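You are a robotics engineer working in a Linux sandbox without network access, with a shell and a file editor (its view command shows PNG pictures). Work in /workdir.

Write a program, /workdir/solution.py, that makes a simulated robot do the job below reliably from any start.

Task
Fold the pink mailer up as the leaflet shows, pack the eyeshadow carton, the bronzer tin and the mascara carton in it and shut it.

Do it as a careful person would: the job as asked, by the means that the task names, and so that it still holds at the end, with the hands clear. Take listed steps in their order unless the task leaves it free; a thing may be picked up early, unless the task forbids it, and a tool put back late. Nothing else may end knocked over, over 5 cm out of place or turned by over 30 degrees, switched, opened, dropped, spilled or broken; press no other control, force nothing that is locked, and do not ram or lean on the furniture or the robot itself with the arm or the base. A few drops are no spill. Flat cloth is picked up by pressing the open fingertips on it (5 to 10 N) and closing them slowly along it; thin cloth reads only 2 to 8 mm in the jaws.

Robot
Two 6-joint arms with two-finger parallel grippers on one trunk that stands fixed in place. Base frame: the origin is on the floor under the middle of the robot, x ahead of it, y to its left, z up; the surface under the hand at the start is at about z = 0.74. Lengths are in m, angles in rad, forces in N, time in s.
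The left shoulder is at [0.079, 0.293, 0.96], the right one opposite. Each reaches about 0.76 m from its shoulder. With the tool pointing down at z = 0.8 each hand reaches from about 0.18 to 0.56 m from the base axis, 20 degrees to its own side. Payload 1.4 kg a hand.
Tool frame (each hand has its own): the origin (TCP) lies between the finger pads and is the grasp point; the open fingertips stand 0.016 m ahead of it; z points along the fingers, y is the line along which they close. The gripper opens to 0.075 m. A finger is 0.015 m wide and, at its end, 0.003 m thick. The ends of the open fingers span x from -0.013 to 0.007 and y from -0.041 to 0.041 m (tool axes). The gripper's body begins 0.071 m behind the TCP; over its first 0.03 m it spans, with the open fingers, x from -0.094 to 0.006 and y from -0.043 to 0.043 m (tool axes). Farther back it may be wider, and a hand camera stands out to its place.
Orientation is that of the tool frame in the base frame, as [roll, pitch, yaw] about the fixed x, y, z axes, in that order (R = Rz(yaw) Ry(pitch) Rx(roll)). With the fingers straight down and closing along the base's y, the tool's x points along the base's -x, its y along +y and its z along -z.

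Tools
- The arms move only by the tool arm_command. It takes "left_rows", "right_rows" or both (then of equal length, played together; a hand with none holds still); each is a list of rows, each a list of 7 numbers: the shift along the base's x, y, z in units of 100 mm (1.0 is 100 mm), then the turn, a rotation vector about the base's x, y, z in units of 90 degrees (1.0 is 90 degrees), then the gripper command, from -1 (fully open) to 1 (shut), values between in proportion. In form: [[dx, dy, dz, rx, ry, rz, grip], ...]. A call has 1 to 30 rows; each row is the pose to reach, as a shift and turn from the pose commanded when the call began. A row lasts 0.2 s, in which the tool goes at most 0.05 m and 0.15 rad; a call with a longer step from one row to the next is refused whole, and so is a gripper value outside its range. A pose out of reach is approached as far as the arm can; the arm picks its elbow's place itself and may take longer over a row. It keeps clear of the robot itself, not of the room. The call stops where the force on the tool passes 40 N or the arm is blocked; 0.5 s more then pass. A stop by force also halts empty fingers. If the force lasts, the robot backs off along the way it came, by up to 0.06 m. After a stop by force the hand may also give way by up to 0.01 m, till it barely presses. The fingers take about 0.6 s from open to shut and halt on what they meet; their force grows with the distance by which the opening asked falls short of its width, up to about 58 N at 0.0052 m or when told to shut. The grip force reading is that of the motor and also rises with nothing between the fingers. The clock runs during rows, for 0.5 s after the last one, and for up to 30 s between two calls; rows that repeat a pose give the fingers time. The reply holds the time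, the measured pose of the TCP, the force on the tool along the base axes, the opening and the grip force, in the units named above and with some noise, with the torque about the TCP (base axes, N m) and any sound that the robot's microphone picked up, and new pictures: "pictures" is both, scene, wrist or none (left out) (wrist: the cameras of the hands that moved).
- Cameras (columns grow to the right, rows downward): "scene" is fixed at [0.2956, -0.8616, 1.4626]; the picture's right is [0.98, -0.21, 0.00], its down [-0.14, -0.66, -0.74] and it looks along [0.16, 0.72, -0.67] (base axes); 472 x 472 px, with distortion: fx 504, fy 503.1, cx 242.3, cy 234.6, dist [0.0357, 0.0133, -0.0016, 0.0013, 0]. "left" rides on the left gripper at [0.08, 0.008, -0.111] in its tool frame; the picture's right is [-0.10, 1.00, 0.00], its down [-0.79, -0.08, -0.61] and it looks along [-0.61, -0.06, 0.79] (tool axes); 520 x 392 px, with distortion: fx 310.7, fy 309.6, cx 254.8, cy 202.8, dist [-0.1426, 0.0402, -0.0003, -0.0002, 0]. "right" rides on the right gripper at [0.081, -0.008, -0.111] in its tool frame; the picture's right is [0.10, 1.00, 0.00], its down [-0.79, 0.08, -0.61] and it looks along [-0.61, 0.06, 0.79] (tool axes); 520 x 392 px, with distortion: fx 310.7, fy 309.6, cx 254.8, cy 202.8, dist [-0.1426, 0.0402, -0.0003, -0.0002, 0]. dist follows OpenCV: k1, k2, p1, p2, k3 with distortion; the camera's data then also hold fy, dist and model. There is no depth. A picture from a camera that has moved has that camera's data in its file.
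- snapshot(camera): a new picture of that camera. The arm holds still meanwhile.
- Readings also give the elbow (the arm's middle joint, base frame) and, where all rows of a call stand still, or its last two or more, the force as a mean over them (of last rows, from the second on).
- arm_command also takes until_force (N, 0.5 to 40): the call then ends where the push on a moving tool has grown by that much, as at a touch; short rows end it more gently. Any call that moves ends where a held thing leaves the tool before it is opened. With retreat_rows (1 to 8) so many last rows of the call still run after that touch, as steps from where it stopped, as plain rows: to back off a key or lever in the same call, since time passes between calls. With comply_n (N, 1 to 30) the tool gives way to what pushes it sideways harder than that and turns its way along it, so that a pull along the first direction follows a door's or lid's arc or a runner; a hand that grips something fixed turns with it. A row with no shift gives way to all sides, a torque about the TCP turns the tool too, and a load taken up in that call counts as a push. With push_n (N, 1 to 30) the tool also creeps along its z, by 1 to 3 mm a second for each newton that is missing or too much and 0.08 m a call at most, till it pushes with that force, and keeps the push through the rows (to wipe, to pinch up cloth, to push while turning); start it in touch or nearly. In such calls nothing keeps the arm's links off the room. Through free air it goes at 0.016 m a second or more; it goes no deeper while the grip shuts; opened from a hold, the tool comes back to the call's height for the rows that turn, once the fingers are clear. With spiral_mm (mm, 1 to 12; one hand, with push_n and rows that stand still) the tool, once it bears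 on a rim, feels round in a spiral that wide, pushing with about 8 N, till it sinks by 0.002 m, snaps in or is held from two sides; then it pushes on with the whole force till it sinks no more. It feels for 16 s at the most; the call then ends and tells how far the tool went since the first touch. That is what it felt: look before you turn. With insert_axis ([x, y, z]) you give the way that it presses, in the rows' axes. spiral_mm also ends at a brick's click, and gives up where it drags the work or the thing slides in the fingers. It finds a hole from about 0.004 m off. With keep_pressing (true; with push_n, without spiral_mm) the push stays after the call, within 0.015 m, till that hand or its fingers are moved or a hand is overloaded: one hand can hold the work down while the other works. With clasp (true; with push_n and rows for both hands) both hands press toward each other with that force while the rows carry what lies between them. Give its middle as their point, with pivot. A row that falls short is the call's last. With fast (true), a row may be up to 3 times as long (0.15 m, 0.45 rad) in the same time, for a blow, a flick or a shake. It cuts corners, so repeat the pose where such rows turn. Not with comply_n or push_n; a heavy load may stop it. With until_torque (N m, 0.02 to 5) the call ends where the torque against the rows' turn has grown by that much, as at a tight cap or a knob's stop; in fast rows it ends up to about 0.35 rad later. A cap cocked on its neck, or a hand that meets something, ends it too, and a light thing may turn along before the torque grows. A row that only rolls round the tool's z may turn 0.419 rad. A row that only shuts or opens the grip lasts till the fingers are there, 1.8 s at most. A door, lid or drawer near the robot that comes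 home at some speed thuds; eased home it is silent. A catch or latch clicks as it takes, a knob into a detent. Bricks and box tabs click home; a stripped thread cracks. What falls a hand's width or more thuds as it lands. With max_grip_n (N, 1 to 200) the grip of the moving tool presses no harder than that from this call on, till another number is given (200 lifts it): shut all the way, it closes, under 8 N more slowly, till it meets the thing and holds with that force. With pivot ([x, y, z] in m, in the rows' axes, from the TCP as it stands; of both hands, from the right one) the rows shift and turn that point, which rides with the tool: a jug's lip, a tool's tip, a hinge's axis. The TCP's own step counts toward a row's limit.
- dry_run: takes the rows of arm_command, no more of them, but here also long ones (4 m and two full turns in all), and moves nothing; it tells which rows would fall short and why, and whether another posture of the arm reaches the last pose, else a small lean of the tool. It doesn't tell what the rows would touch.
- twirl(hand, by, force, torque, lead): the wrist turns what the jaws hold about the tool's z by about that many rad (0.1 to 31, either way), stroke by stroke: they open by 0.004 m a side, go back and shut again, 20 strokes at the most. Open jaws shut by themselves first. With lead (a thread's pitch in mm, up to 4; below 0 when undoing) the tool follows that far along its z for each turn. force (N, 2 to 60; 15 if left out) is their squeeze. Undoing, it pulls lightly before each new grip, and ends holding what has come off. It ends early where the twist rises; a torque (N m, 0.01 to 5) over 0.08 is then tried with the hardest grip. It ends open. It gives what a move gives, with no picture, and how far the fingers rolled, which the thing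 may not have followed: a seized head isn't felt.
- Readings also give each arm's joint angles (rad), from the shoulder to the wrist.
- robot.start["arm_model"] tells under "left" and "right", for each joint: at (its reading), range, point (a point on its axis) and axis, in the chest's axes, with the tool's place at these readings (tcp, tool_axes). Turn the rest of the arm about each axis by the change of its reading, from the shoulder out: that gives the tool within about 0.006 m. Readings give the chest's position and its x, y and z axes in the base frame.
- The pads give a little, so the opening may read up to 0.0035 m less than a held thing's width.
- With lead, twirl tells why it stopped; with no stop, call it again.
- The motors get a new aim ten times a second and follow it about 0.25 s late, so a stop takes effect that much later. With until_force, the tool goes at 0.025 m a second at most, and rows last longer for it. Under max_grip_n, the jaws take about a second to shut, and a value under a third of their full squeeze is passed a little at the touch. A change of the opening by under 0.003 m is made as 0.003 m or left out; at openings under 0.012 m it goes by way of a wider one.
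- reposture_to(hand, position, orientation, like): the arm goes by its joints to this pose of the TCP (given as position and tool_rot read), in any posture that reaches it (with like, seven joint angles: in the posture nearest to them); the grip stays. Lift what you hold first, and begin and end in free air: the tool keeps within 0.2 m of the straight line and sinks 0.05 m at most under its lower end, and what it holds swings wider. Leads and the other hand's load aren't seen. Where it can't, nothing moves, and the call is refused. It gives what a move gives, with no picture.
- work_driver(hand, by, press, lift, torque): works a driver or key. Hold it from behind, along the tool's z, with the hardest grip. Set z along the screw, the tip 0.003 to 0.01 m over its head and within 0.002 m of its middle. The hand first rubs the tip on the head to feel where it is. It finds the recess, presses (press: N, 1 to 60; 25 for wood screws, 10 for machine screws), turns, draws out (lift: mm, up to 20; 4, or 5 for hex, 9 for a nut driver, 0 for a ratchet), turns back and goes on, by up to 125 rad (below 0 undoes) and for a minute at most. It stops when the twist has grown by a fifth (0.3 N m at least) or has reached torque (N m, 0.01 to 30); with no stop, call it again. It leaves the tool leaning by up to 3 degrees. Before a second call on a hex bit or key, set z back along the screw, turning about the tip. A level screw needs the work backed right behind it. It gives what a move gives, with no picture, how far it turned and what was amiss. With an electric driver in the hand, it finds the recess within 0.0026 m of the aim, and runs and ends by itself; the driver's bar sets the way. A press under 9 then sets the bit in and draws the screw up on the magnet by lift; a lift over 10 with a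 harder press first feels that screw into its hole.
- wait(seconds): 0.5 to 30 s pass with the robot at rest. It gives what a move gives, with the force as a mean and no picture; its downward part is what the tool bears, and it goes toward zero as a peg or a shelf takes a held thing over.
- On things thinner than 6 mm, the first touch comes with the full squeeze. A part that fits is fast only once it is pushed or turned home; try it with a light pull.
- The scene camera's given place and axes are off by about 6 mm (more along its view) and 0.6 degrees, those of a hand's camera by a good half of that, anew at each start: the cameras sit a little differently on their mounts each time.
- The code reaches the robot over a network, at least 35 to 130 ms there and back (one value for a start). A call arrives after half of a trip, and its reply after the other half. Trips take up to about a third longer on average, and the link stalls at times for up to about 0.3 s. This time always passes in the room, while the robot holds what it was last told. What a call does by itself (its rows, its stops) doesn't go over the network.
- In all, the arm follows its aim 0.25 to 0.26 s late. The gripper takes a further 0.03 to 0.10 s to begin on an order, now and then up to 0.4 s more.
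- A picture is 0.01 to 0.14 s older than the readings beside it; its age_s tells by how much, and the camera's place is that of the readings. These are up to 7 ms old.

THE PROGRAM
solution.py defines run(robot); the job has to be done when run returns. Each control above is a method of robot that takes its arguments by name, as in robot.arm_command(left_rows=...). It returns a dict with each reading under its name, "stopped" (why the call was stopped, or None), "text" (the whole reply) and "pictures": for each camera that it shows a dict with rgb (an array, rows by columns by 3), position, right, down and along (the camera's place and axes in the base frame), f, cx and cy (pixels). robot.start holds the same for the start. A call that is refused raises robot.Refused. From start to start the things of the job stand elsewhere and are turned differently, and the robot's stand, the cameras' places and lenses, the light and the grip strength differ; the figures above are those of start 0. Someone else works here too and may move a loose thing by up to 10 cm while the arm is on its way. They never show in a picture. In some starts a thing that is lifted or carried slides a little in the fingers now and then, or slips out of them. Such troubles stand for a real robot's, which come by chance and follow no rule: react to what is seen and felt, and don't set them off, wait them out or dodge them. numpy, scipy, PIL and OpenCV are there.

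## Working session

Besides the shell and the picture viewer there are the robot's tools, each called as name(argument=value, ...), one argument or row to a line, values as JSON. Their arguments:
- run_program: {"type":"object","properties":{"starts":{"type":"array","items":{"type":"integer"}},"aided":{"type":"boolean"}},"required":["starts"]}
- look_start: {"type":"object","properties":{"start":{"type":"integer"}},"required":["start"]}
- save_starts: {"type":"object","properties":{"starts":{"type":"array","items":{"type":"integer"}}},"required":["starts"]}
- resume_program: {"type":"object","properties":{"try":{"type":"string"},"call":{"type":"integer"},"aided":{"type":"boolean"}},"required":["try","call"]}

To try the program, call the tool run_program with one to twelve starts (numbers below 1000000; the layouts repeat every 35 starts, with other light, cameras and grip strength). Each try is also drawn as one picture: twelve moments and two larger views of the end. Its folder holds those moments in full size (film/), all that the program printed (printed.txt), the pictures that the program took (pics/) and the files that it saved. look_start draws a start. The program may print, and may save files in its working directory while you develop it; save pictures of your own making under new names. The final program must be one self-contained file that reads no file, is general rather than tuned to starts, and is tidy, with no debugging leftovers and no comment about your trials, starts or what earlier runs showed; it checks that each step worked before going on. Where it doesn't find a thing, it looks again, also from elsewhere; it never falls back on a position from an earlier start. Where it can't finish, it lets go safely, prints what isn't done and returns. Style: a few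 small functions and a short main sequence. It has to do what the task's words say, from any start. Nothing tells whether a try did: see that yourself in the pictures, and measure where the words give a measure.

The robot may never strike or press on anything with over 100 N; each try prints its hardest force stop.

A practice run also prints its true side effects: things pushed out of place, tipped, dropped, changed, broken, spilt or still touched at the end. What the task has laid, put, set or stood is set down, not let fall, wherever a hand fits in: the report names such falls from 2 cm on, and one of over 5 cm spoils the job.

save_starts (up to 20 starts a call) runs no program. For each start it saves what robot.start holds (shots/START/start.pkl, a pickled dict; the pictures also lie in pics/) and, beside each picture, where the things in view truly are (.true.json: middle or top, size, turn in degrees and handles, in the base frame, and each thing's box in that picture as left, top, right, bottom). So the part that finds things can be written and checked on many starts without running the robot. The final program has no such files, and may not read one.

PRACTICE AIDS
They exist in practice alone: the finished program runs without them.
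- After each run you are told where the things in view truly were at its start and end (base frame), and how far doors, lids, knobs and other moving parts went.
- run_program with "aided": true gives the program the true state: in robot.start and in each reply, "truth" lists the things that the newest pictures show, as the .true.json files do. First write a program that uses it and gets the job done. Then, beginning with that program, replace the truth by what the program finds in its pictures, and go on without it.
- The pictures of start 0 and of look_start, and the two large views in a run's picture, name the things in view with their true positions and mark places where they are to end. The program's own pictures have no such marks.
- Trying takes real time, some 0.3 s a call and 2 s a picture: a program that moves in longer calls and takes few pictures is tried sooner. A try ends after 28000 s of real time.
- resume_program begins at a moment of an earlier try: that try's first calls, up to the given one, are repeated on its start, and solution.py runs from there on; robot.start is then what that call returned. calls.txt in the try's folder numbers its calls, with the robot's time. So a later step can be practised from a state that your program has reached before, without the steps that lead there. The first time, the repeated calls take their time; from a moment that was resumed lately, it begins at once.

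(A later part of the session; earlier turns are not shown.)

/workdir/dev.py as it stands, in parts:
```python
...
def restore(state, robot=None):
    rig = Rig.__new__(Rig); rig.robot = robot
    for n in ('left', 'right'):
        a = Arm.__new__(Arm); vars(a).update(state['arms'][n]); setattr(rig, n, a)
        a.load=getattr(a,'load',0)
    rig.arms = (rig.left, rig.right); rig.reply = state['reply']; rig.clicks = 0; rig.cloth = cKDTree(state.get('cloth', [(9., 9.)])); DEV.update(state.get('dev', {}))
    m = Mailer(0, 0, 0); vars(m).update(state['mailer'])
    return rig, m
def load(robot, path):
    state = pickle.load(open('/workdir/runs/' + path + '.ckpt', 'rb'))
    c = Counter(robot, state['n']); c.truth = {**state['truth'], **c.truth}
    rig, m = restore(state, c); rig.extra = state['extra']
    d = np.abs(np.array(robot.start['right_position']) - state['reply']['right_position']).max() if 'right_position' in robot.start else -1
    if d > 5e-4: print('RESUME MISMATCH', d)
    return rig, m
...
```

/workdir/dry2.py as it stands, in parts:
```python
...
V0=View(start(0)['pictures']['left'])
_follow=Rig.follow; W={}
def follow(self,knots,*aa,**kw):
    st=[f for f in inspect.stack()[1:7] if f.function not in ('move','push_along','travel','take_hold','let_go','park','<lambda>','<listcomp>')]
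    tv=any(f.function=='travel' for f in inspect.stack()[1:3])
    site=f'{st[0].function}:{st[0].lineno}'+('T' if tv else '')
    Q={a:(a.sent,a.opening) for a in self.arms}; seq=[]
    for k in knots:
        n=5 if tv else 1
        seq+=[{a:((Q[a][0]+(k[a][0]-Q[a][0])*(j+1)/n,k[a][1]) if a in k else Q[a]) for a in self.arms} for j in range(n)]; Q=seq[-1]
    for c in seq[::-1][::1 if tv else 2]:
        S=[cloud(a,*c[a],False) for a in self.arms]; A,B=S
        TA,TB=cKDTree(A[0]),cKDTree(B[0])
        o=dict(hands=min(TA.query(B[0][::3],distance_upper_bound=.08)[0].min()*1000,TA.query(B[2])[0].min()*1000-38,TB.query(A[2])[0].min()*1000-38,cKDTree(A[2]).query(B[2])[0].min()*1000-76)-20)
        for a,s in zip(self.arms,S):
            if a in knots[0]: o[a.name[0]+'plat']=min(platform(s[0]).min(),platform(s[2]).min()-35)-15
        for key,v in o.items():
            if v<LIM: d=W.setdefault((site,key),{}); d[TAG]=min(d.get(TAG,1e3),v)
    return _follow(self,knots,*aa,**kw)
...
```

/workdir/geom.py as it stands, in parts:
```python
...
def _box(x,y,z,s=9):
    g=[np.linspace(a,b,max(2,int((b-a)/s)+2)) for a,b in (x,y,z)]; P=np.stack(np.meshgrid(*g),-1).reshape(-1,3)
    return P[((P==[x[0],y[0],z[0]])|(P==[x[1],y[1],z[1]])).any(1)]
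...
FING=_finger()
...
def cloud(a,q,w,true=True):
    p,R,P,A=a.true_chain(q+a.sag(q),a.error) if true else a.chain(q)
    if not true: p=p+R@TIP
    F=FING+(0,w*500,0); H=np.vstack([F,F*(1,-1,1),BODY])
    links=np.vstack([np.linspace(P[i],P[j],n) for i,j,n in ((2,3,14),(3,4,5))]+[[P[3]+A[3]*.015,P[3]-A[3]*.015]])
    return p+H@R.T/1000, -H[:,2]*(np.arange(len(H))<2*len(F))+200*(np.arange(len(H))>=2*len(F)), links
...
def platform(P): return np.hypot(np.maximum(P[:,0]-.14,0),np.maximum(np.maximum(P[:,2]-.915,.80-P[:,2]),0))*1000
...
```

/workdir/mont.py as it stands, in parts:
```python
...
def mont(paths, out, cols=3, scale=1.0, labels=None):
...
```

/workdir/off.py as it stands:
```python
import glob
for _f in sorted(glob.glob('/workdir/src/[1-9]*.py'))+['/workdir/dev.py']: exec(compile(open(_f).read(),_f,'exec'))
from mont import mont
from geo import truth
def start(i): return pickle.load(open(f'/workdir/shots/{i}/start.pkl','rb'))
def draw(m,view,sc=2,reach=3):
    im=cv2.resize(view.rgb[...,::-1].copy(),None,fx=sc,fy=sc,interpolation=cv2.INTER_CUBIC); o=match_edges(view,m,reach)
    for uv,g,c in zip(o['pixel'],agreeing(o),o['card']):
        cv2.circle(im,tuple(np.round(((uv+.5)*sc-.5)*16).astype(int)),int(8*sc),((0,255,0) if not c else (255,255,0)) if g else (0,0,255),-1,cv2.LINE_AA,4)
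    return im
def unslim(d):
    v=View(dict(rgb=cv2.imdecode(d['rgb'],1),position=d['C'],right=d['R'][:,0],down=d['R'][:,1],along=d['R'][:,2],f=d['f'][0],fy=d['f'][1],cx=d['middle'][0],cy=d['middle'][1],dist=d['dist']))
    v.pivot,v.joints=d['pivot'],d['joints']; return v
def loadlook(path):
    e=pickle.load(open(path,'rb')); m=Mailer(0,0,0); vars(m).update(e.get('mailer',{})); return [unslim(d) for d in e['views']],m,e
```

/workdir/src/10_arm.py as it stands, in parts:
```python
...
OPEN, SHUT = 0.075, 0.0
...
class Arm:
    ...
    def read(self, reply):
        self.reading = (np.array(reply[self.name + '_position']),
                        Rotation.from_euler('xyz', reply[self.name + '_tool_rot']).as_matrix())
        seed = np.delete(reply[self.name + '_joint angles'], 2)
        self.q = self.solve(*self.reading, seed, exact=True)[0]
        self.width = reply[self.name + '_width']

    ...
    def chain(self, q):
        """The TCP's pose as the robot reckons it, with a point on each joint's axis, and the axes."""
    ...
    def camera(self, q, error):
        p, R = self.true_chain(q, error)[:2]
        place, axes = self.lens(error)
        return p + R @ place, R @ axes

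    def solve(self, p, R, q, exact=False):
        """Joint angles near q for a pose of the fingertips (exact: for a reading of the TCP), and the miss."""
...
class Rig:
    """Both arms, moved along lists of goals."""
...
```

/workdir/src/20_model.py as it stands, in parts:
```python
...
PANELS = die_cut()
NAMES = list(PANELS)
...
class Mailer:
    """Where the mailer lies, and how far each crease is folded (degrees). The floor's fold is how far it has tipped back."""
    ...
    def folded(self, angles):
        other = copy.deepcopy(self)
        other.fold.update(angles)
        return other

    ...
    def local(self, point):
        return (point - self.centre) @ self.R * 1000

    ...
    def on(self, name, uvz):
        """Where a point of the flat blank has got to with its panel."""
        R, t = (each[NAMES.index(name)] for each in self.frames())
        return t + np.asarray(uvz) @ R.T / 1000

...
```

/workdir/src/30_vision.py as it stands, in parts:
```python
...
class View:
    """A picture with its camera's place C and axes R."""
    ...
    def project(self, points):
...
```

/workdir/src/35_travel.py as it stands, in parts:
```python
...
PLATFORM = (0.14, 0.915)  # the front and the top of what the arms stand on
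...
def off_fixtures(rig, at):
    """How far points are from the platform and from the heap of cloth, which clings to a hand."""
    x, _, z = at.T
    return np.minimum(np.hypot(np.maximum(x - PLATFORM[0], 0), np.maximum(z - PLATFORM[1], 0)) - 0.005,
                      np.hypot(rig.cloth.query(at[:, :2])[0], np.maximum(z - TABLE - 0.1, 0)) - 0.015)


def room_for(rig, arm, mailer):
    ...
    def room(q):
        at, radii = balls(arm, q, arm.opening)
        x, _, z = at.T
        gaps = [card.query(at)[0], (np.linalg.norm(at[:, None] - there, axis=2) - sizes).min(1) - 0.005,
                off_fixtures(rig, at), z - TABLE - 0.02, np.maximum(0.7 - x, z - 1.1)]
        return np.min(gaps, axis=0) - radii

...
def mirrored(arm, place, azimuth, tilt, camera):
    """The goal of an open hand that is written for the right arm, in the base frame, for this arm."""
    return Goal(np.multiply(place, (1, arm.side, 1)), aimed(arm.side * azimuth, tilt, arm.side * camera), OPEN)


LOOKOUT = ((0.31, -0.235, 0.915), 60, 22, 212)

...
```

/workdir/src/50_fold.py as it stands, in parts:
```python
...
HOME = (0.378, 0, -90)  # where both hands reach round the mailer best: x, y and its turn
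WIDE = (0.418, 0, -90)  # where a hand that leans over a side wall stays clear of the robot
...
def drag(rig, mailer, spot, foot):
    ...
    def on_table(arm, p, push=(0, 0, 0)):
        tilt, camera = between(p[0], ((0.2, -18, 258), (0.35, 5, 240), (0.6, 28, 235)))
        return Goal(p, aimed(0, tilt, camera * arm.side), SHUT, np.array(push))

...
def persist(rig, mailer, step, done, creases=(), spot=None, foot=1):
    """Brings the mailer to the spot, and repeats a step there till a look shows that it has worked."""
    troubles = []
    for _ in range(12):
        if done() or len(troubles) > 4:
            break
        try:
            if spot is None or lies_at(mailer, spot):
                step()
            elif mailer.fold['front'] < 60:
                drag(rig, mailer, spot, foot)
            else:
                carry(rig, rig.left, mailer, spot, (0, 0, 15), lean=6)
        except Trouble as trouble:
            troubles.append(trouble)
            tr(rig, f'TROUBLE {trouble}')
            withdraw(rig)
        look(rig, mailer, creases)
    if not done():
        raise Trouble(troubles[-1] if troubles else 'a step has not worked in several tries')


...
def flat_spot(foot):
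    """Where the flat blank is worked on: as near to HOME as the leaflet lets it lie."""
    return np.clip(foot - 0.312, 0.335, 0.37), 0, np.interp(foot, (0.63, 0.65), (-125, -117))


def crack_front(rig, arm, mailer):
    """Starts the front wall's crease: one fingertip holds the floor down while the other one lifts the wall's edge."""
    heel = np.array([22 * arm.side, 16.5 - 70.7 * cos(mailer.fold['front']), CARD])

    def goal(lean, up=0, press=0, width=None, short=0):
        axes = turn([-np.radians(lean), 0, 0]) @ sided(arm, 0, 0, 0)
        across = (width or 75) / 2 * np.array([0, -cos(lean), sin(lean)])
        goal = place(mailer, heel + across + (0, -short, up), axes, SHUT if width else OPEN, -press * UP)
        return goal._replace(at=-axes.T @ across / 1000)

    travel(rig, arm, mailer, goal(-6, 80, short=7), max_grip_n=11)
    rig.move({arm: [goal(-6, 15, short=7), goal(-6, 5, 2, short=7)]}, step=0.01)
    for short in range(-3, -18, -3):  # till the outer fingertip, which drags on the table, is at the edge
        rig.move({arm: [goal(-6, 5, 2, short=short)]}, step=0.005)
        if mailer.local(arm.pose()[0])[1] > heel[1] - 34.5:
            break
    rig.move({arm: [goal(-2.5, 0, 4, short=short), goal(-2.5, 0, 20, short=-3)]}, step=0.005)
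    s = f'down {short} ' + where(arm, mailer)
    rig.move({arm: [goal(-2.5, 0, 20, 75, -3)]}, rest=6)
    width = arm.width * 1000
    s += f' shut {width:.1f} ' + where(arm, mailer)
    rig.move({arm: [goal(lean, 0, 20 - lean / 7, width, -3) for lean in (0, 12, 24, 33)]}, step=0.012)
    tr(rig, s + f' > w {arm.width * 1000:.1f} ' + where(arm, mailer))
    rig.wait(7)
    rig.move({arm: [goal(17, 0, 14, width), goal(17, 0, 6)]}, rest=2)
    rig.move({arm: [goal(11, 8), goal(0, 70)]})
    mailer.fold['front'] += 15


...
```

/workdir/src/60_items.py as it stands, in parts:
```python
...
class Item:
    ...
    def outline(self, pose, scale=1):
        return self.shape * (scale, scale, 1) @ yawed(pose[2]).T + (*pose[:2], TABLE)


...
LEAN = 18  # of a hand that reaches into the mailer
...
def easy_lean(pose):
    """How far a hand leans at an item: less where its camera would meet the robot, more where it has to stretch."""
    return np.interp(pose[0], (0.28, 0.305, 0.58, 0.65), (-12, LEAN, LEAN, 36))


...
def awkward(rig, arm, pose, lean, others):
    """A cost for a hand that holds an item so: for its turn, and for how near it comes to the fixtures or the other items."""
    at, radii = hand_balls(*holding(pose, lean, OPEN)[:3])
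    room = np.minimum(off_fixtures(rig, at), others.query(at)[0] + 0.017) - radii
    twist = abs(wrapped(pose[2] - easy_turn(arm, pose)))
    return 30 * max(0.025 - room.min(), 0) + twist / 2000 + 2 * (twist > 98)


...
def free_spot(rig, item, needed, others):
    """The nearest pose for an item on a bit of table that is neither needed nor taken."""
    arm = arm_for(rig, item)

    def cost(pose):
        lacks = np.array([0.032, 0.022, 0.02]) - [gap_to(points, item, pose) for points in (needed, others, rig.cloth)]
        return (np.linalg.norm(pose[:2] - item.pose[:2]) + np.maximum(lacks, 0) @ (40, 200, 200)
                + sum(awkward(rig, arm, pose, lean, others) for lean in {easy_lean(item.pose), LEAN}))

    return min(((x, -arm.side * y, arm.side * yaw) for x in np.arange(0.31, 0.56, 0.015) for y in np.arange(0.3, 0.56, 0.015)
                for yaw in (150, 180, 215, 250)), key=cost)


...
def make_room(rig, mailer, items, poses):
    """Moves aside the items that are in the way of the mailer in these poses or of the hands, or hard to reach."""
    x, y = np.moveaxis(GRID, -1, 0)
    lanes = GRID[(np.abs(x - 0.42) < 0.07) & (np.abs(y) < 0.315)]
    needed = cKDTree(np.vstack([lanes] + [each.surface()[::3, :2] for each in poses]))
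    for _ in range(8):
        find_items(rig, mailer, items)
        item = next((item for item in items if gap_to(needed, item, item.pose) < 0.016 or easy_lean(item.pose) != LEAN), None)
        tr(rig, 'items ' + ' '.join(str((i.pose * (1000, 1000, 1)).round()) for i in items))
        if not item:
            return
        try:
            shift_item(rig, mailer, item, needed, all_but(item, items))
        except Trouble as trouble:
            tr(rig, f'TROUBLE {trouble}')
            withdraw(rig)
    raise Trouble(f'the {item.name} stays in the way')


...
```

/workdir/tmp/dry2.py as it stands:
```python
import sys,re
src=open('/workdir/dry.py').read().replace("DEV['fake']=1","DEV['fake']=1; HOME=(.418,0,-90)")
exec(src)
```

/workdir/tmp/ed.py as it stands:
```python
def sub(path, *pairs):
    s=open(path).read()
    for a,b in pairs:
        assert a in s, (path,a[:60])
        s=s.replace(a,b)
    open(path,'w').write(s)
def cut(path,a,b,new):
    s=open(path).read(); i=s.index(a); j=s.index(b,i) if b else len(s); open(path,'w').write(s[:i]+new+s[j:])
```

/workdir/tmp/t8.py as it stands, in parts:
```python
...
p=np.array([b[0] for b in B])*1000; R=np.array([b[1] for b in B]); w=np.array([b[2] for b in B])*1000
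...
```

View /workdir/tmp/a.png

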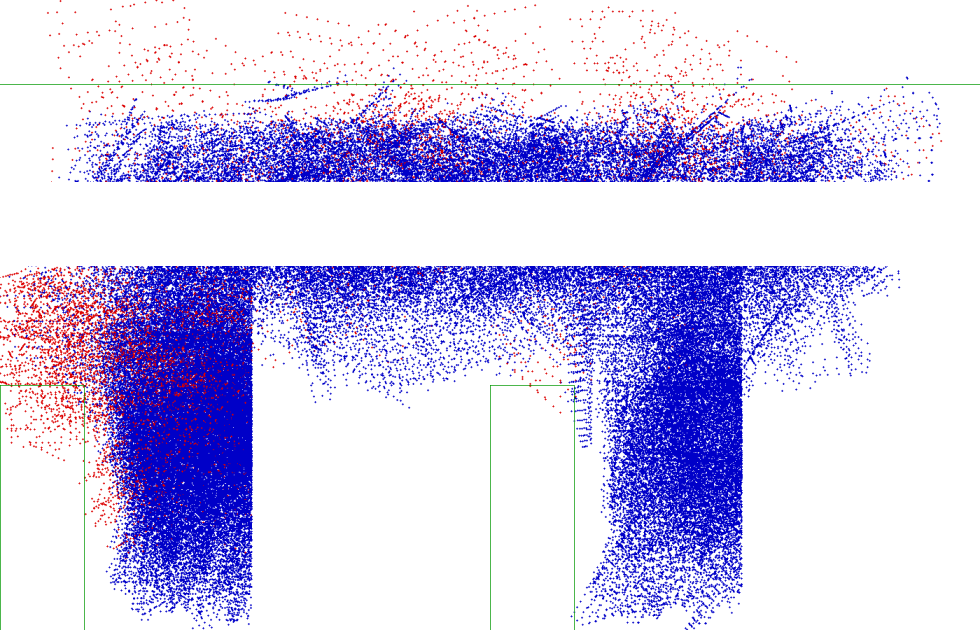

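```bash
cd /workdir; cat > tmp/t9.py <<'EOF'
exec(open('/workdir/tmp/t8.py').read().split('rnd=np')[0])
def dist(x,K):
    S=x[2:].reshape(-1,4); out=[]
    for i,s in enumerate(S):
        for sg in (1,-1) if i<len(S)-1 else (1,1):
            c=np.c_[np.full(len(w),s[0]),sg*(s[1]+(w/2 if i<K else 0*w)),np.full(len(w),s[2])]
            X=p+np.einsum('nij,nj->ni',R,c); a,b=X[:,0]-x[0],X[:,2]-x[1]
            out.append(np.hypot(np.maximum(a,0),np.maximum(b,0))+np.minimum(np.maximum(a,b),0)-s[3])
    return np.array(out)
rnd=np.random.default_rng(0)
for K,init in ((1,[(0,0,-10,25),(-10,20,-100,45),(-70,20,-100,45),(60,0,-130,10)]),(2,[(0,0,-10,25),(-60,0,-70,35),(-10,20,-100,45),(-70,20,-100,45),(60,0,-130,10)]),(0,[(0,30,-10,25),(-10,20,-100,45),(-70,20,-100,45),(-45,0,-180,45),(60,0,-130,10)])):
    x0=np.r_[140,915,np.ravel(init)].astype(float); best=None
    for t in range(14):
        r=least_squares(lambda x:np.r_[dist(x,K).min(0),(x-x0)*np.r_[3,.3,np.full(len(x)-2,.05)]],x0+np.r_[0,0,rnd.normal(size=len(x0)-2)*14],loss='soft_l1',f_scale=3,max_nfev=60)
        if best is None or r.cost<best.cost: best=r
    d=dist(best.x,K); print(K,best.x.round().astype(int).tolist(),'rms',d.min(0).std().round(1),np.percentile(d.min(0),[2,10,25,75,90,98]).round(),np.bincount(d.argmin(0)//2))
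e=d.min(0); o=np.argsort(e)
for i in list(o[:10])+list(o[-6:]): print(e[i].round(),p[i].round(),w[i],d.argmin(0)[i]//2,R[i][:,2].round(2),R[i][:,0].round(2))
EOF
python3 tmp/t9.py
```

```text
1 [140, 867, -18, -20, -24, 52, 0, 48, -67, 35, -92, 62, -87, 22, 93, -7, -147, 27] rms 11.5 [-12.  -6.  -3.   3.   9.  41.] [64 82 22 22]
2 [140, 865, -17, -22, -21, 51, -15, -14, -53, 54, 4, 55, -68, 28, -91, 60, -86, 25, 93, -7, -146, 27] rms 11.5 [-14.  -5.  -3.   2.   8.  41.] [57 26 63 22 22]
0 [141, 905, 19, -57, -7, 2, 11, 74, -74, 8, -97, 73, -90, 9, 133, 22, -161, -18, 92, 16, -83, -26] rms 9.2 [-18.  -7.  -3.   3.  10.  28.] [61 62 28 20 19]
-30.0 [ 175. -372.  757.] 0.0 4 [-0.05 -0.12 -0.99] [-0.98 -0.19  0.08]
-22.0 [ 205. -254.  848.] 75.0 2 [-0.15 -0.57 -0.81] [ 0.2  -0.82  0.54]
-19.0 [ 156. -268.  750.] 75.0 0 [-0.49 -0.27 -0.83] [-0.79 -0.26  0.56]
-18.0 [242. 122. 821.] 75.0 2 [ 0.35  0.25 -0.9 ] [ 0.15 -0.97 -0.21]
-18.0 [167.  33. 768.] 0.0 4 [-0.18  0.49 -0.85] [-0.98 -0.09  0.15]
-16.0 [ 166. -201.  863.] 0.0 0 [-0.24  0.25 -0.94] [-0.79 -0.62  0.04]
-16.0 [ 169. -224.  879.] 0.0 0 [-0.08  0.01 -1.  ] [-0.68 -0.73  0.04]
-15.0 [ 205. -166.  815.] 75.0 1 [ 0.02 -0.16 -0.99] [-0.47  0.87 -0.15]
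-15.0 [174. -44. 782.] 0.0 4 [-0.11  0.45 -0.89] [-0.98 -0.21  0.02]
-13.0 [ 222. -182.  793.] 0.0 2 [-0.21 -0.25 -0.94] [ 0.74 -0.68  0.02]
23.0 [ 213. -263.  867.] 0.0 1 [ 0.06 -0.18 -0.98] [-0.87 -0.49  0.04]
25.0 [ 243. -378.  847.] 0.0 1 [ 0.23 -0.26 -0.94] [-0.74  0.58 -0.34]
36.0 [ 226. -355.  839.] 0.0 4 [ 0.09  0.02 -1.  ] [-0.96  0.28 -0.08]
36.0 [ 241. -342.  862.] 0.0 1 [ 0.25  0.18 -0.95] [-0.89  0.44 -0.14]
37.0 [ 221. -220.  837.] 0.0 4 [ 0.07  0.23 -0.97] [-1.    0.08 -0.05]
43.0 [ 262. -362.  868.] 0.0 1 [ 0.37 -0.06 -0.93] [-0.78  0.53 -0.34]
```

```bash
cd /workdir; cat > tmp/t10.py <<'EOF'
exec(open('/workdir/geom.py').read())
rig,m=restore(pickle.load(open('runs/068_start17/s4.ckpt','rb')))
V=View(start(17)['pictures']['right']); E=[n for n in NAMES if 'ear' in n]; S=[n for n in NAMES if 'wall' in n]
ms=[Mailer(.37,0,-117),Mailer(.37,0,-117).folded(dict(front=88,back=40)),Mailer(*HOME).folded(dict(front=88,back=80)),Mailer(*WIDE).folded(dict(front=88,back=88,**dict.fromkeys(E+S,90))),Mailer(*HOME).folded(dict(front=88,back=88,flap=56,**dict.fromkeys(E+S+['left wing','right wing'],90)))]
ims=[]
for LO in (LOOKOUT,((0.31,-0.275,0.925),62,26,212),((0.30,-0.28,0.93),58,27,222)):
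    a=rig.right; g=mirrored(a,*LO); q,e=a.solve(g.p,g.R,a.q); V.C,V.R=a.camera(q,a.error); print(e,q.round(2),V.C.round(3),platform(cloud(a,q,OPEN)[0]).min())
    for mm in ms:
        im=np.full((392,520,3),255,np.uint8); P=cloud(a,q,OPEN)[0][:2*len(FING)]
        for h in np.split(P,2): 
            uv=V.project(h); cv2.fillPoly(im,[cv2.convexHull(uv[uv[:,0]>-5000].astype(np.int32))],(200,200,200))
        for n,p in PANELS.items(): cv2.polylines(im,[V.project(mm.on(n,np.c_[p.outline,0*p.outline[:,0]])).round().astype(np.int32)],True,(150,80,220),2,cv2.LINE_AA)
        cv2.rectangle(im,(0,0),(519,391),0,2); ims.append(im)
mont(ims,'tmp/a.png',5,.5,['']*15)
EOF
python3 tmp/t10.py
```

```text
2.0148309201851224e-05 [ 0.09 -0.08  2.1   0.93  1.28 -0.42] [ 0.232 -0.318  1.003] 90.90725493891675
2.070458069507026e-06 [-0.11 -0.09  2.07  1.01  1.18 -0.62] [ 0.23  -0.364  1.005] 92.59996391362199
4.69793744323161e-06 [-0.12 -0.19  2.13  1.01  1.18 -0.79] [ 0.226 -0.378  1.006] 86.51445729827492
```

View /workdir/tmp/a.png

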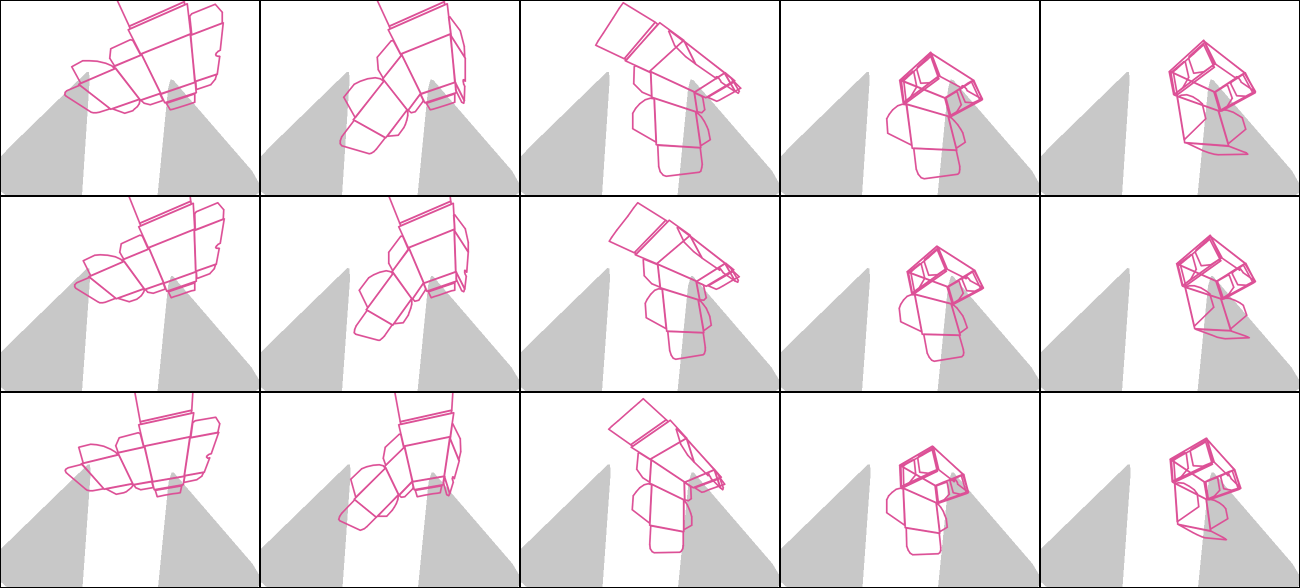

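```bash
cd /workdir; cat > tmp/e1.py <<'EOF'
exec(open('tmp/ed.py').read())
sub('src/35_travel.py',("LOOKOUT = ((0.31, -0.235, 0.915), 60, 22, 212)","LOOKOUT = ((0.30, -0.28, 0.93), 61, 27, 222)"),
("np.maximum(z - PLATFORM[1], 0)) - 0.005,","np.maximum(z - PLATFORM[1], 0)) - 0.01,"),
("- sizes).min(1) - 0.005,","- sizes).min(1) - 0.02,"))
sub('src/50_fold.py',("((0.2, -18, 258), (0.35, 5, 240), (0.6, 28, 235))","((0.2, -32, 260), (0.28, -8, 248), (0.35, 5, 240), (0.6, 28, 235))"),
("heel = np.array([22 * arm.side, 16.5","heel = np.array([22 if mailer.centre[0] > 0.362 else -42, 16.5"),
("for _ in range(12):\n        if done() or","for _ in range(16):\n        if done() or"))
sub('src/60_items.py',("easy_lean(item.pose) != LEAN), None)","abs(easy_lean(item.pose) - LEAN) > 8), None)"),("np.arange(0.31, 0.56, 0.015)","np.arange(0.315, 0.56, 0.015)"))
sub('dry2.py',("if a in knots[0]: o[a.name[0]+'plat']=min(platform(s[0]).min(),platform(s[2]).min()-35)-15","if a in knots[0]: o[a.name[0]+'body']=min(platform(s[0][:-NC]).min(),platform(s[2]).min()-35)-15-6; o[a.name[0]+'cam']=platform(s[0][-NC:]).min()-15+12"),
("_follow=Rig.follow;","NC=len(_box((62,102),(-25,25),(-152,-112)))+len(_box((-15,70),(-8,8),(-141,-129))); _follow=Rig.follow;"))
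EOF
python3 tmp/e1.py; time (LIM=24 python3 dry2.py 0 3 > tmp/o1.txt & LIM=24 python3 dry2.py 4 10 > tmp/o2.txt; wait); cat tmp/o1.txt tmp/o2.txt
```

```text
fold_ear:25 lbody 0:22 17:15 15:19 10:19 4:23 31:19 19:20
fold_ear:25 rbody 0:10 17:18 15:11 10:13 4:7 31:15 19:15
pick:156T lbody 15:20
pick:166T lbody 15:23
crack_front:150T hands 15:7 10:-1
crack_front:151 hands 15:14 10:5
crack_front:165 hands 15:20 10:6
fold_front:180T lbody 15:22 10:16
fold_front:181 lbody 15:7 10:4
fold_ear:24T lcam 15:20 31:24
fold_ear:25 lcam 15:24
fold_front:183 rcam 10:22
carry:95 lbody 10:20
lock_side:133 hands 0:1 17:10 15:18 10:12 4:14 31:12 19:15
press_home:11 hands 0:19
lock_side:138 hands 0:14 17:20 10:22 4:17 31:19 19:17
press_home:11 rcam 0:22 4:22
lock_side:137 hands 0:15
look:109T lbody 0:20 17:17 15:8 10:15 4:14 31:22 19:22
press_home:11 lcam 17:22
pick:156T lbody 15:20
pick:166T lbody 15:23
real	1m1.135s
user	1m52.445s
sys	0m0.245s
```

```bash
cd /workdir; cat > tmp/e1.py <<'EOF'
exec(open('tmp/ed.py').read())
sub('src/35_travel.py',("np.maximum(z - PLATFORM[1], 0)) - 0.01,","np.maximum(z - PLATFORM[1], 0)) - 0.02,"))
sub('src/60_items.py',("30 * max(0.025 - room.min(), 0)","30 * max(0.02 - room.min(), 0)"),("others.query(at)[0] + 0.017)","others.query(at)[0] + 0.012)"))
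sub('src/50_fold.py',("heel = np.array([22 if mailer.centre[0] > 0.362 else -42, 16.5","heel = np.array([22 * arm.side, 16.5"),
("return np.clip(foot - 0.312, 0.335, 0.37), 0, np.interp(foot, (0.63, 0.65), (-125, -117))","return np.clip(foot - 0.275, 0.35, 0.37), 0, np.interp(foot, (0.645, 0.667, 0.682), (-135, -126, -117))"))
sub('dry2.py',("d[TAG]=min(d.get(TAG,1e3),v)","d[TAG]=min(d.get(TAG,1e3),v); V and v<V and print(site,key,round(v),[(M.local(a.chain(c[a][0])[0]).round(),c[a][0].round(2)) for a in self.arms],M.centre.round(3))"),("_follow=Rig.follow;","V=int(os.environ.get('V',0)); _follow=Rig.follow;"))
EOF
python3 tmp/e1.py; (LIM=24 python3 dry2.py 1 2 068_10 068_15 > tmp/o1.txt &  V=16 LIM=24 python3 dry2.py 3 5 068_0 > tmp/o2.txt; wait); cat tmp/o1.txt; cut -c1-250 tmp/o2.txt
```

```text
10 TROUBLE a pose is out of the left arm's reach ['persist:119', 'step:260', 'fold_back:243', 'hold_left_side:208', 'take_hold:39', 'travel:84']
fold_back:250 rcam 15:23
fold_ear:25 rbody 10 [(array([-224.,  -35.,  -18.]), array([ 0.3 ,  0.75,  1.91,  0.59,  1.45, -1.33])), (array([105., -97.,  21.]), array([ 0.67,  0.4 ,  2.76, -0.6 ,  1.87,  1.89]))] [0.418 0.    0.74 ]
lock_side:133 hands 12 [(array([-94.,  -2.,  49.]), array([0.61, 0.57, 1.92, 0.28, 1.91, 0.48])), (array([ 66., -57., -24.]), array([ 0.66,  0.83,  1.75,  0.48,  1.39, -0.76]))] [0.418 0.    0.74 ]
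lock_side:138 hands 14 [(array([-102.,  -29.,  122.]), array([0.63, 0.31, 1.97, 0.46, 1.9 , 0.51])), (array([ 37., -16.,  20.]), array([ 0.66,  0.75,  1.71,  0.44,  1.39, -0.76]))] [0.418 0.    0.74 ]
lock_side:133 hands 11 [(array([-85., -47., -25.]), array([ 0.63,  0.85,  1.72,  0.54,  1.42, -0.85])), (array([69., -3., 40.]), array([0.65, 0.55, 2.04, 0.04, 1.89, 0.56]))] [0.418 0.    0.74 ]
lock_side:133 hands 1 [(array([-85., -47., -25.]), array([ 0.63,  0.85,  1.72,  0.54,  1.42, -0.85])), (array([62., -3., 55.]), array([0.64, 0.55, 1.94, 0.2 , 1.85, 0.57]))] [0.418 0.    0.74 ]
lock_side:133 hands 7 [(array([-85., -47., -25.]), array([ 0.63,  0.85,  1.72,  0.54,  1.42, -0.85])), (array([62., -3., 59.]), array([0.62, 0.52, 1.98, 0.14, 1.78, 0.57]))] [0.418 0.    0.74 ]
lock_side:133 hands 13 [(array([-85., -47., -25.]), array([ 0.63,  0.85,  1.72,  0.54,  1.42, -0.85])), (array([61., -2., 63.]), array([0.59, 0.49, 2.03, 0.09, 1.72, 0.58]))] [0.418 0.    0.74 ]
lock_side:133 hands 15 [(array([-85., -47., -25.]), array([ 0.63,  0.85,  1.72,  0.54,  1.42, -0.85])), (array([61., -2., 71.]), array([ 0.54,  0.44,  2.11, -0.02,  1.58,  0.6 ]))] [0.418 0.    0.74 ]
lock_side:137 hands 15 [(array([-85., -47., -25.]), array([ 0.63,  0.85,  1.72,  0.54,  1.42, -0.85])), (array([71.,  3., 68.]), array([0.63, 0.47, 2.06, 0.04, 1.88, 0.55]))] [0.418 0.    0.74 ]
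lock_side:138 hands 15 [(array([-66., -10.,  16.]), array([ 0.62,  0.77,  1.68,  0.53,  1.45, -0.85])), (array([ 71., -32., 129.]), array([0.66, 0.29, 1.99, 0.38, 1.84, 0.6 ]))] [0.418 0.    0.74 ]
fold_ear:25 lbody 0:22
fold_ear:25 rbody 0:10
lock_side:133 hands 0:1
press_home:11 hands 0:19
lock_side:138 hands 0:14
press_home:11 rcam 0:22
lock_side:137 hands 0:15
```

```bash
cd /workdir; wc -l src/*.py dev.py exp.py; cat exp.py
```

```text
  300 src/10_arm.py
  140 src/20_model.py
  216 src/30_vision.py
   76 src/32_track.py
  124 src/35_travel.py
   85 src/40_calib.py
  266 src/50_fold.py
  146 src/55_sides.py
  291 src/60_items.py
  120 src/70_lid.py
   28 src/90_main.py
  130 dev.py
   25 exp.py
 1947 total
def run(robot):
    rig = Rig(robot); rnd = np.random.default_rng(1); out = []
    REC = pickle.load(open('/workdir/tmp/rec.pkl', 'rb'))
    def rows(a, poses, w):
        p0, R0 = a.commanded
        return [np.r_[(p - p0) * 10, turn_of(R @ R0.T) * 2 / np.pi, 1 - 2 * w / OPEN].tolist() for p, R in poses]
    def probe(kind, P):
        try: r = robot.dry_run(**{a.name + '_rows': rows(a, *P[a]) for a in P})
        except robot.Refused as e: r = dict(text='refused ' + str(e))
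        out.append((kind, {a.name: P[a] for a in P}, r['text']))
    L, R = rig.arms
    far = (np.array([.3, .45, .98]), L.commanded[1])
    for i in range(330):
        A = aimed(rnd.uniform(0, 360), rnd.uniform(0, 50), rnd.uniform(110, 320)); y, z = rnd.uniform(-.38, .12), rnd.uniform(.76, .92)
        x0 = .27 + max(0, .2 * A[0, 2])
        probe('body', {R: ([(np.array([x0 + .06 - .006 * k, y, z]), A) for k in range(30)], rnd.choice([0, OPEN])), L: ([far] * 30, OPEN)})
    sites = sorted({s for s, _ in REC if not s.endswith('T')})
    for i in range(400):
        s = sites[i % len(sites)]; c = [c for t, c in REC if t == s]; c = c[rnd.integers(len(c))]; P = {}
        for a, (q, w) in zip(rig.arms, c):
            p, A = a.chain(q)[:2]; p = p + rnd.normal(size=3) * (.015, 0, .01); A = turn(rnd.normal(size=3) * .1) @ A
            P[a] = ([(p + (0, -a.side * (.02 - .004 * k), 0), A) for k in range(30)], w)
        probe(s, P)
    pickle.dump(out, open('probes.pkl', 'wb'))
    print(out[0][2][:600])
```

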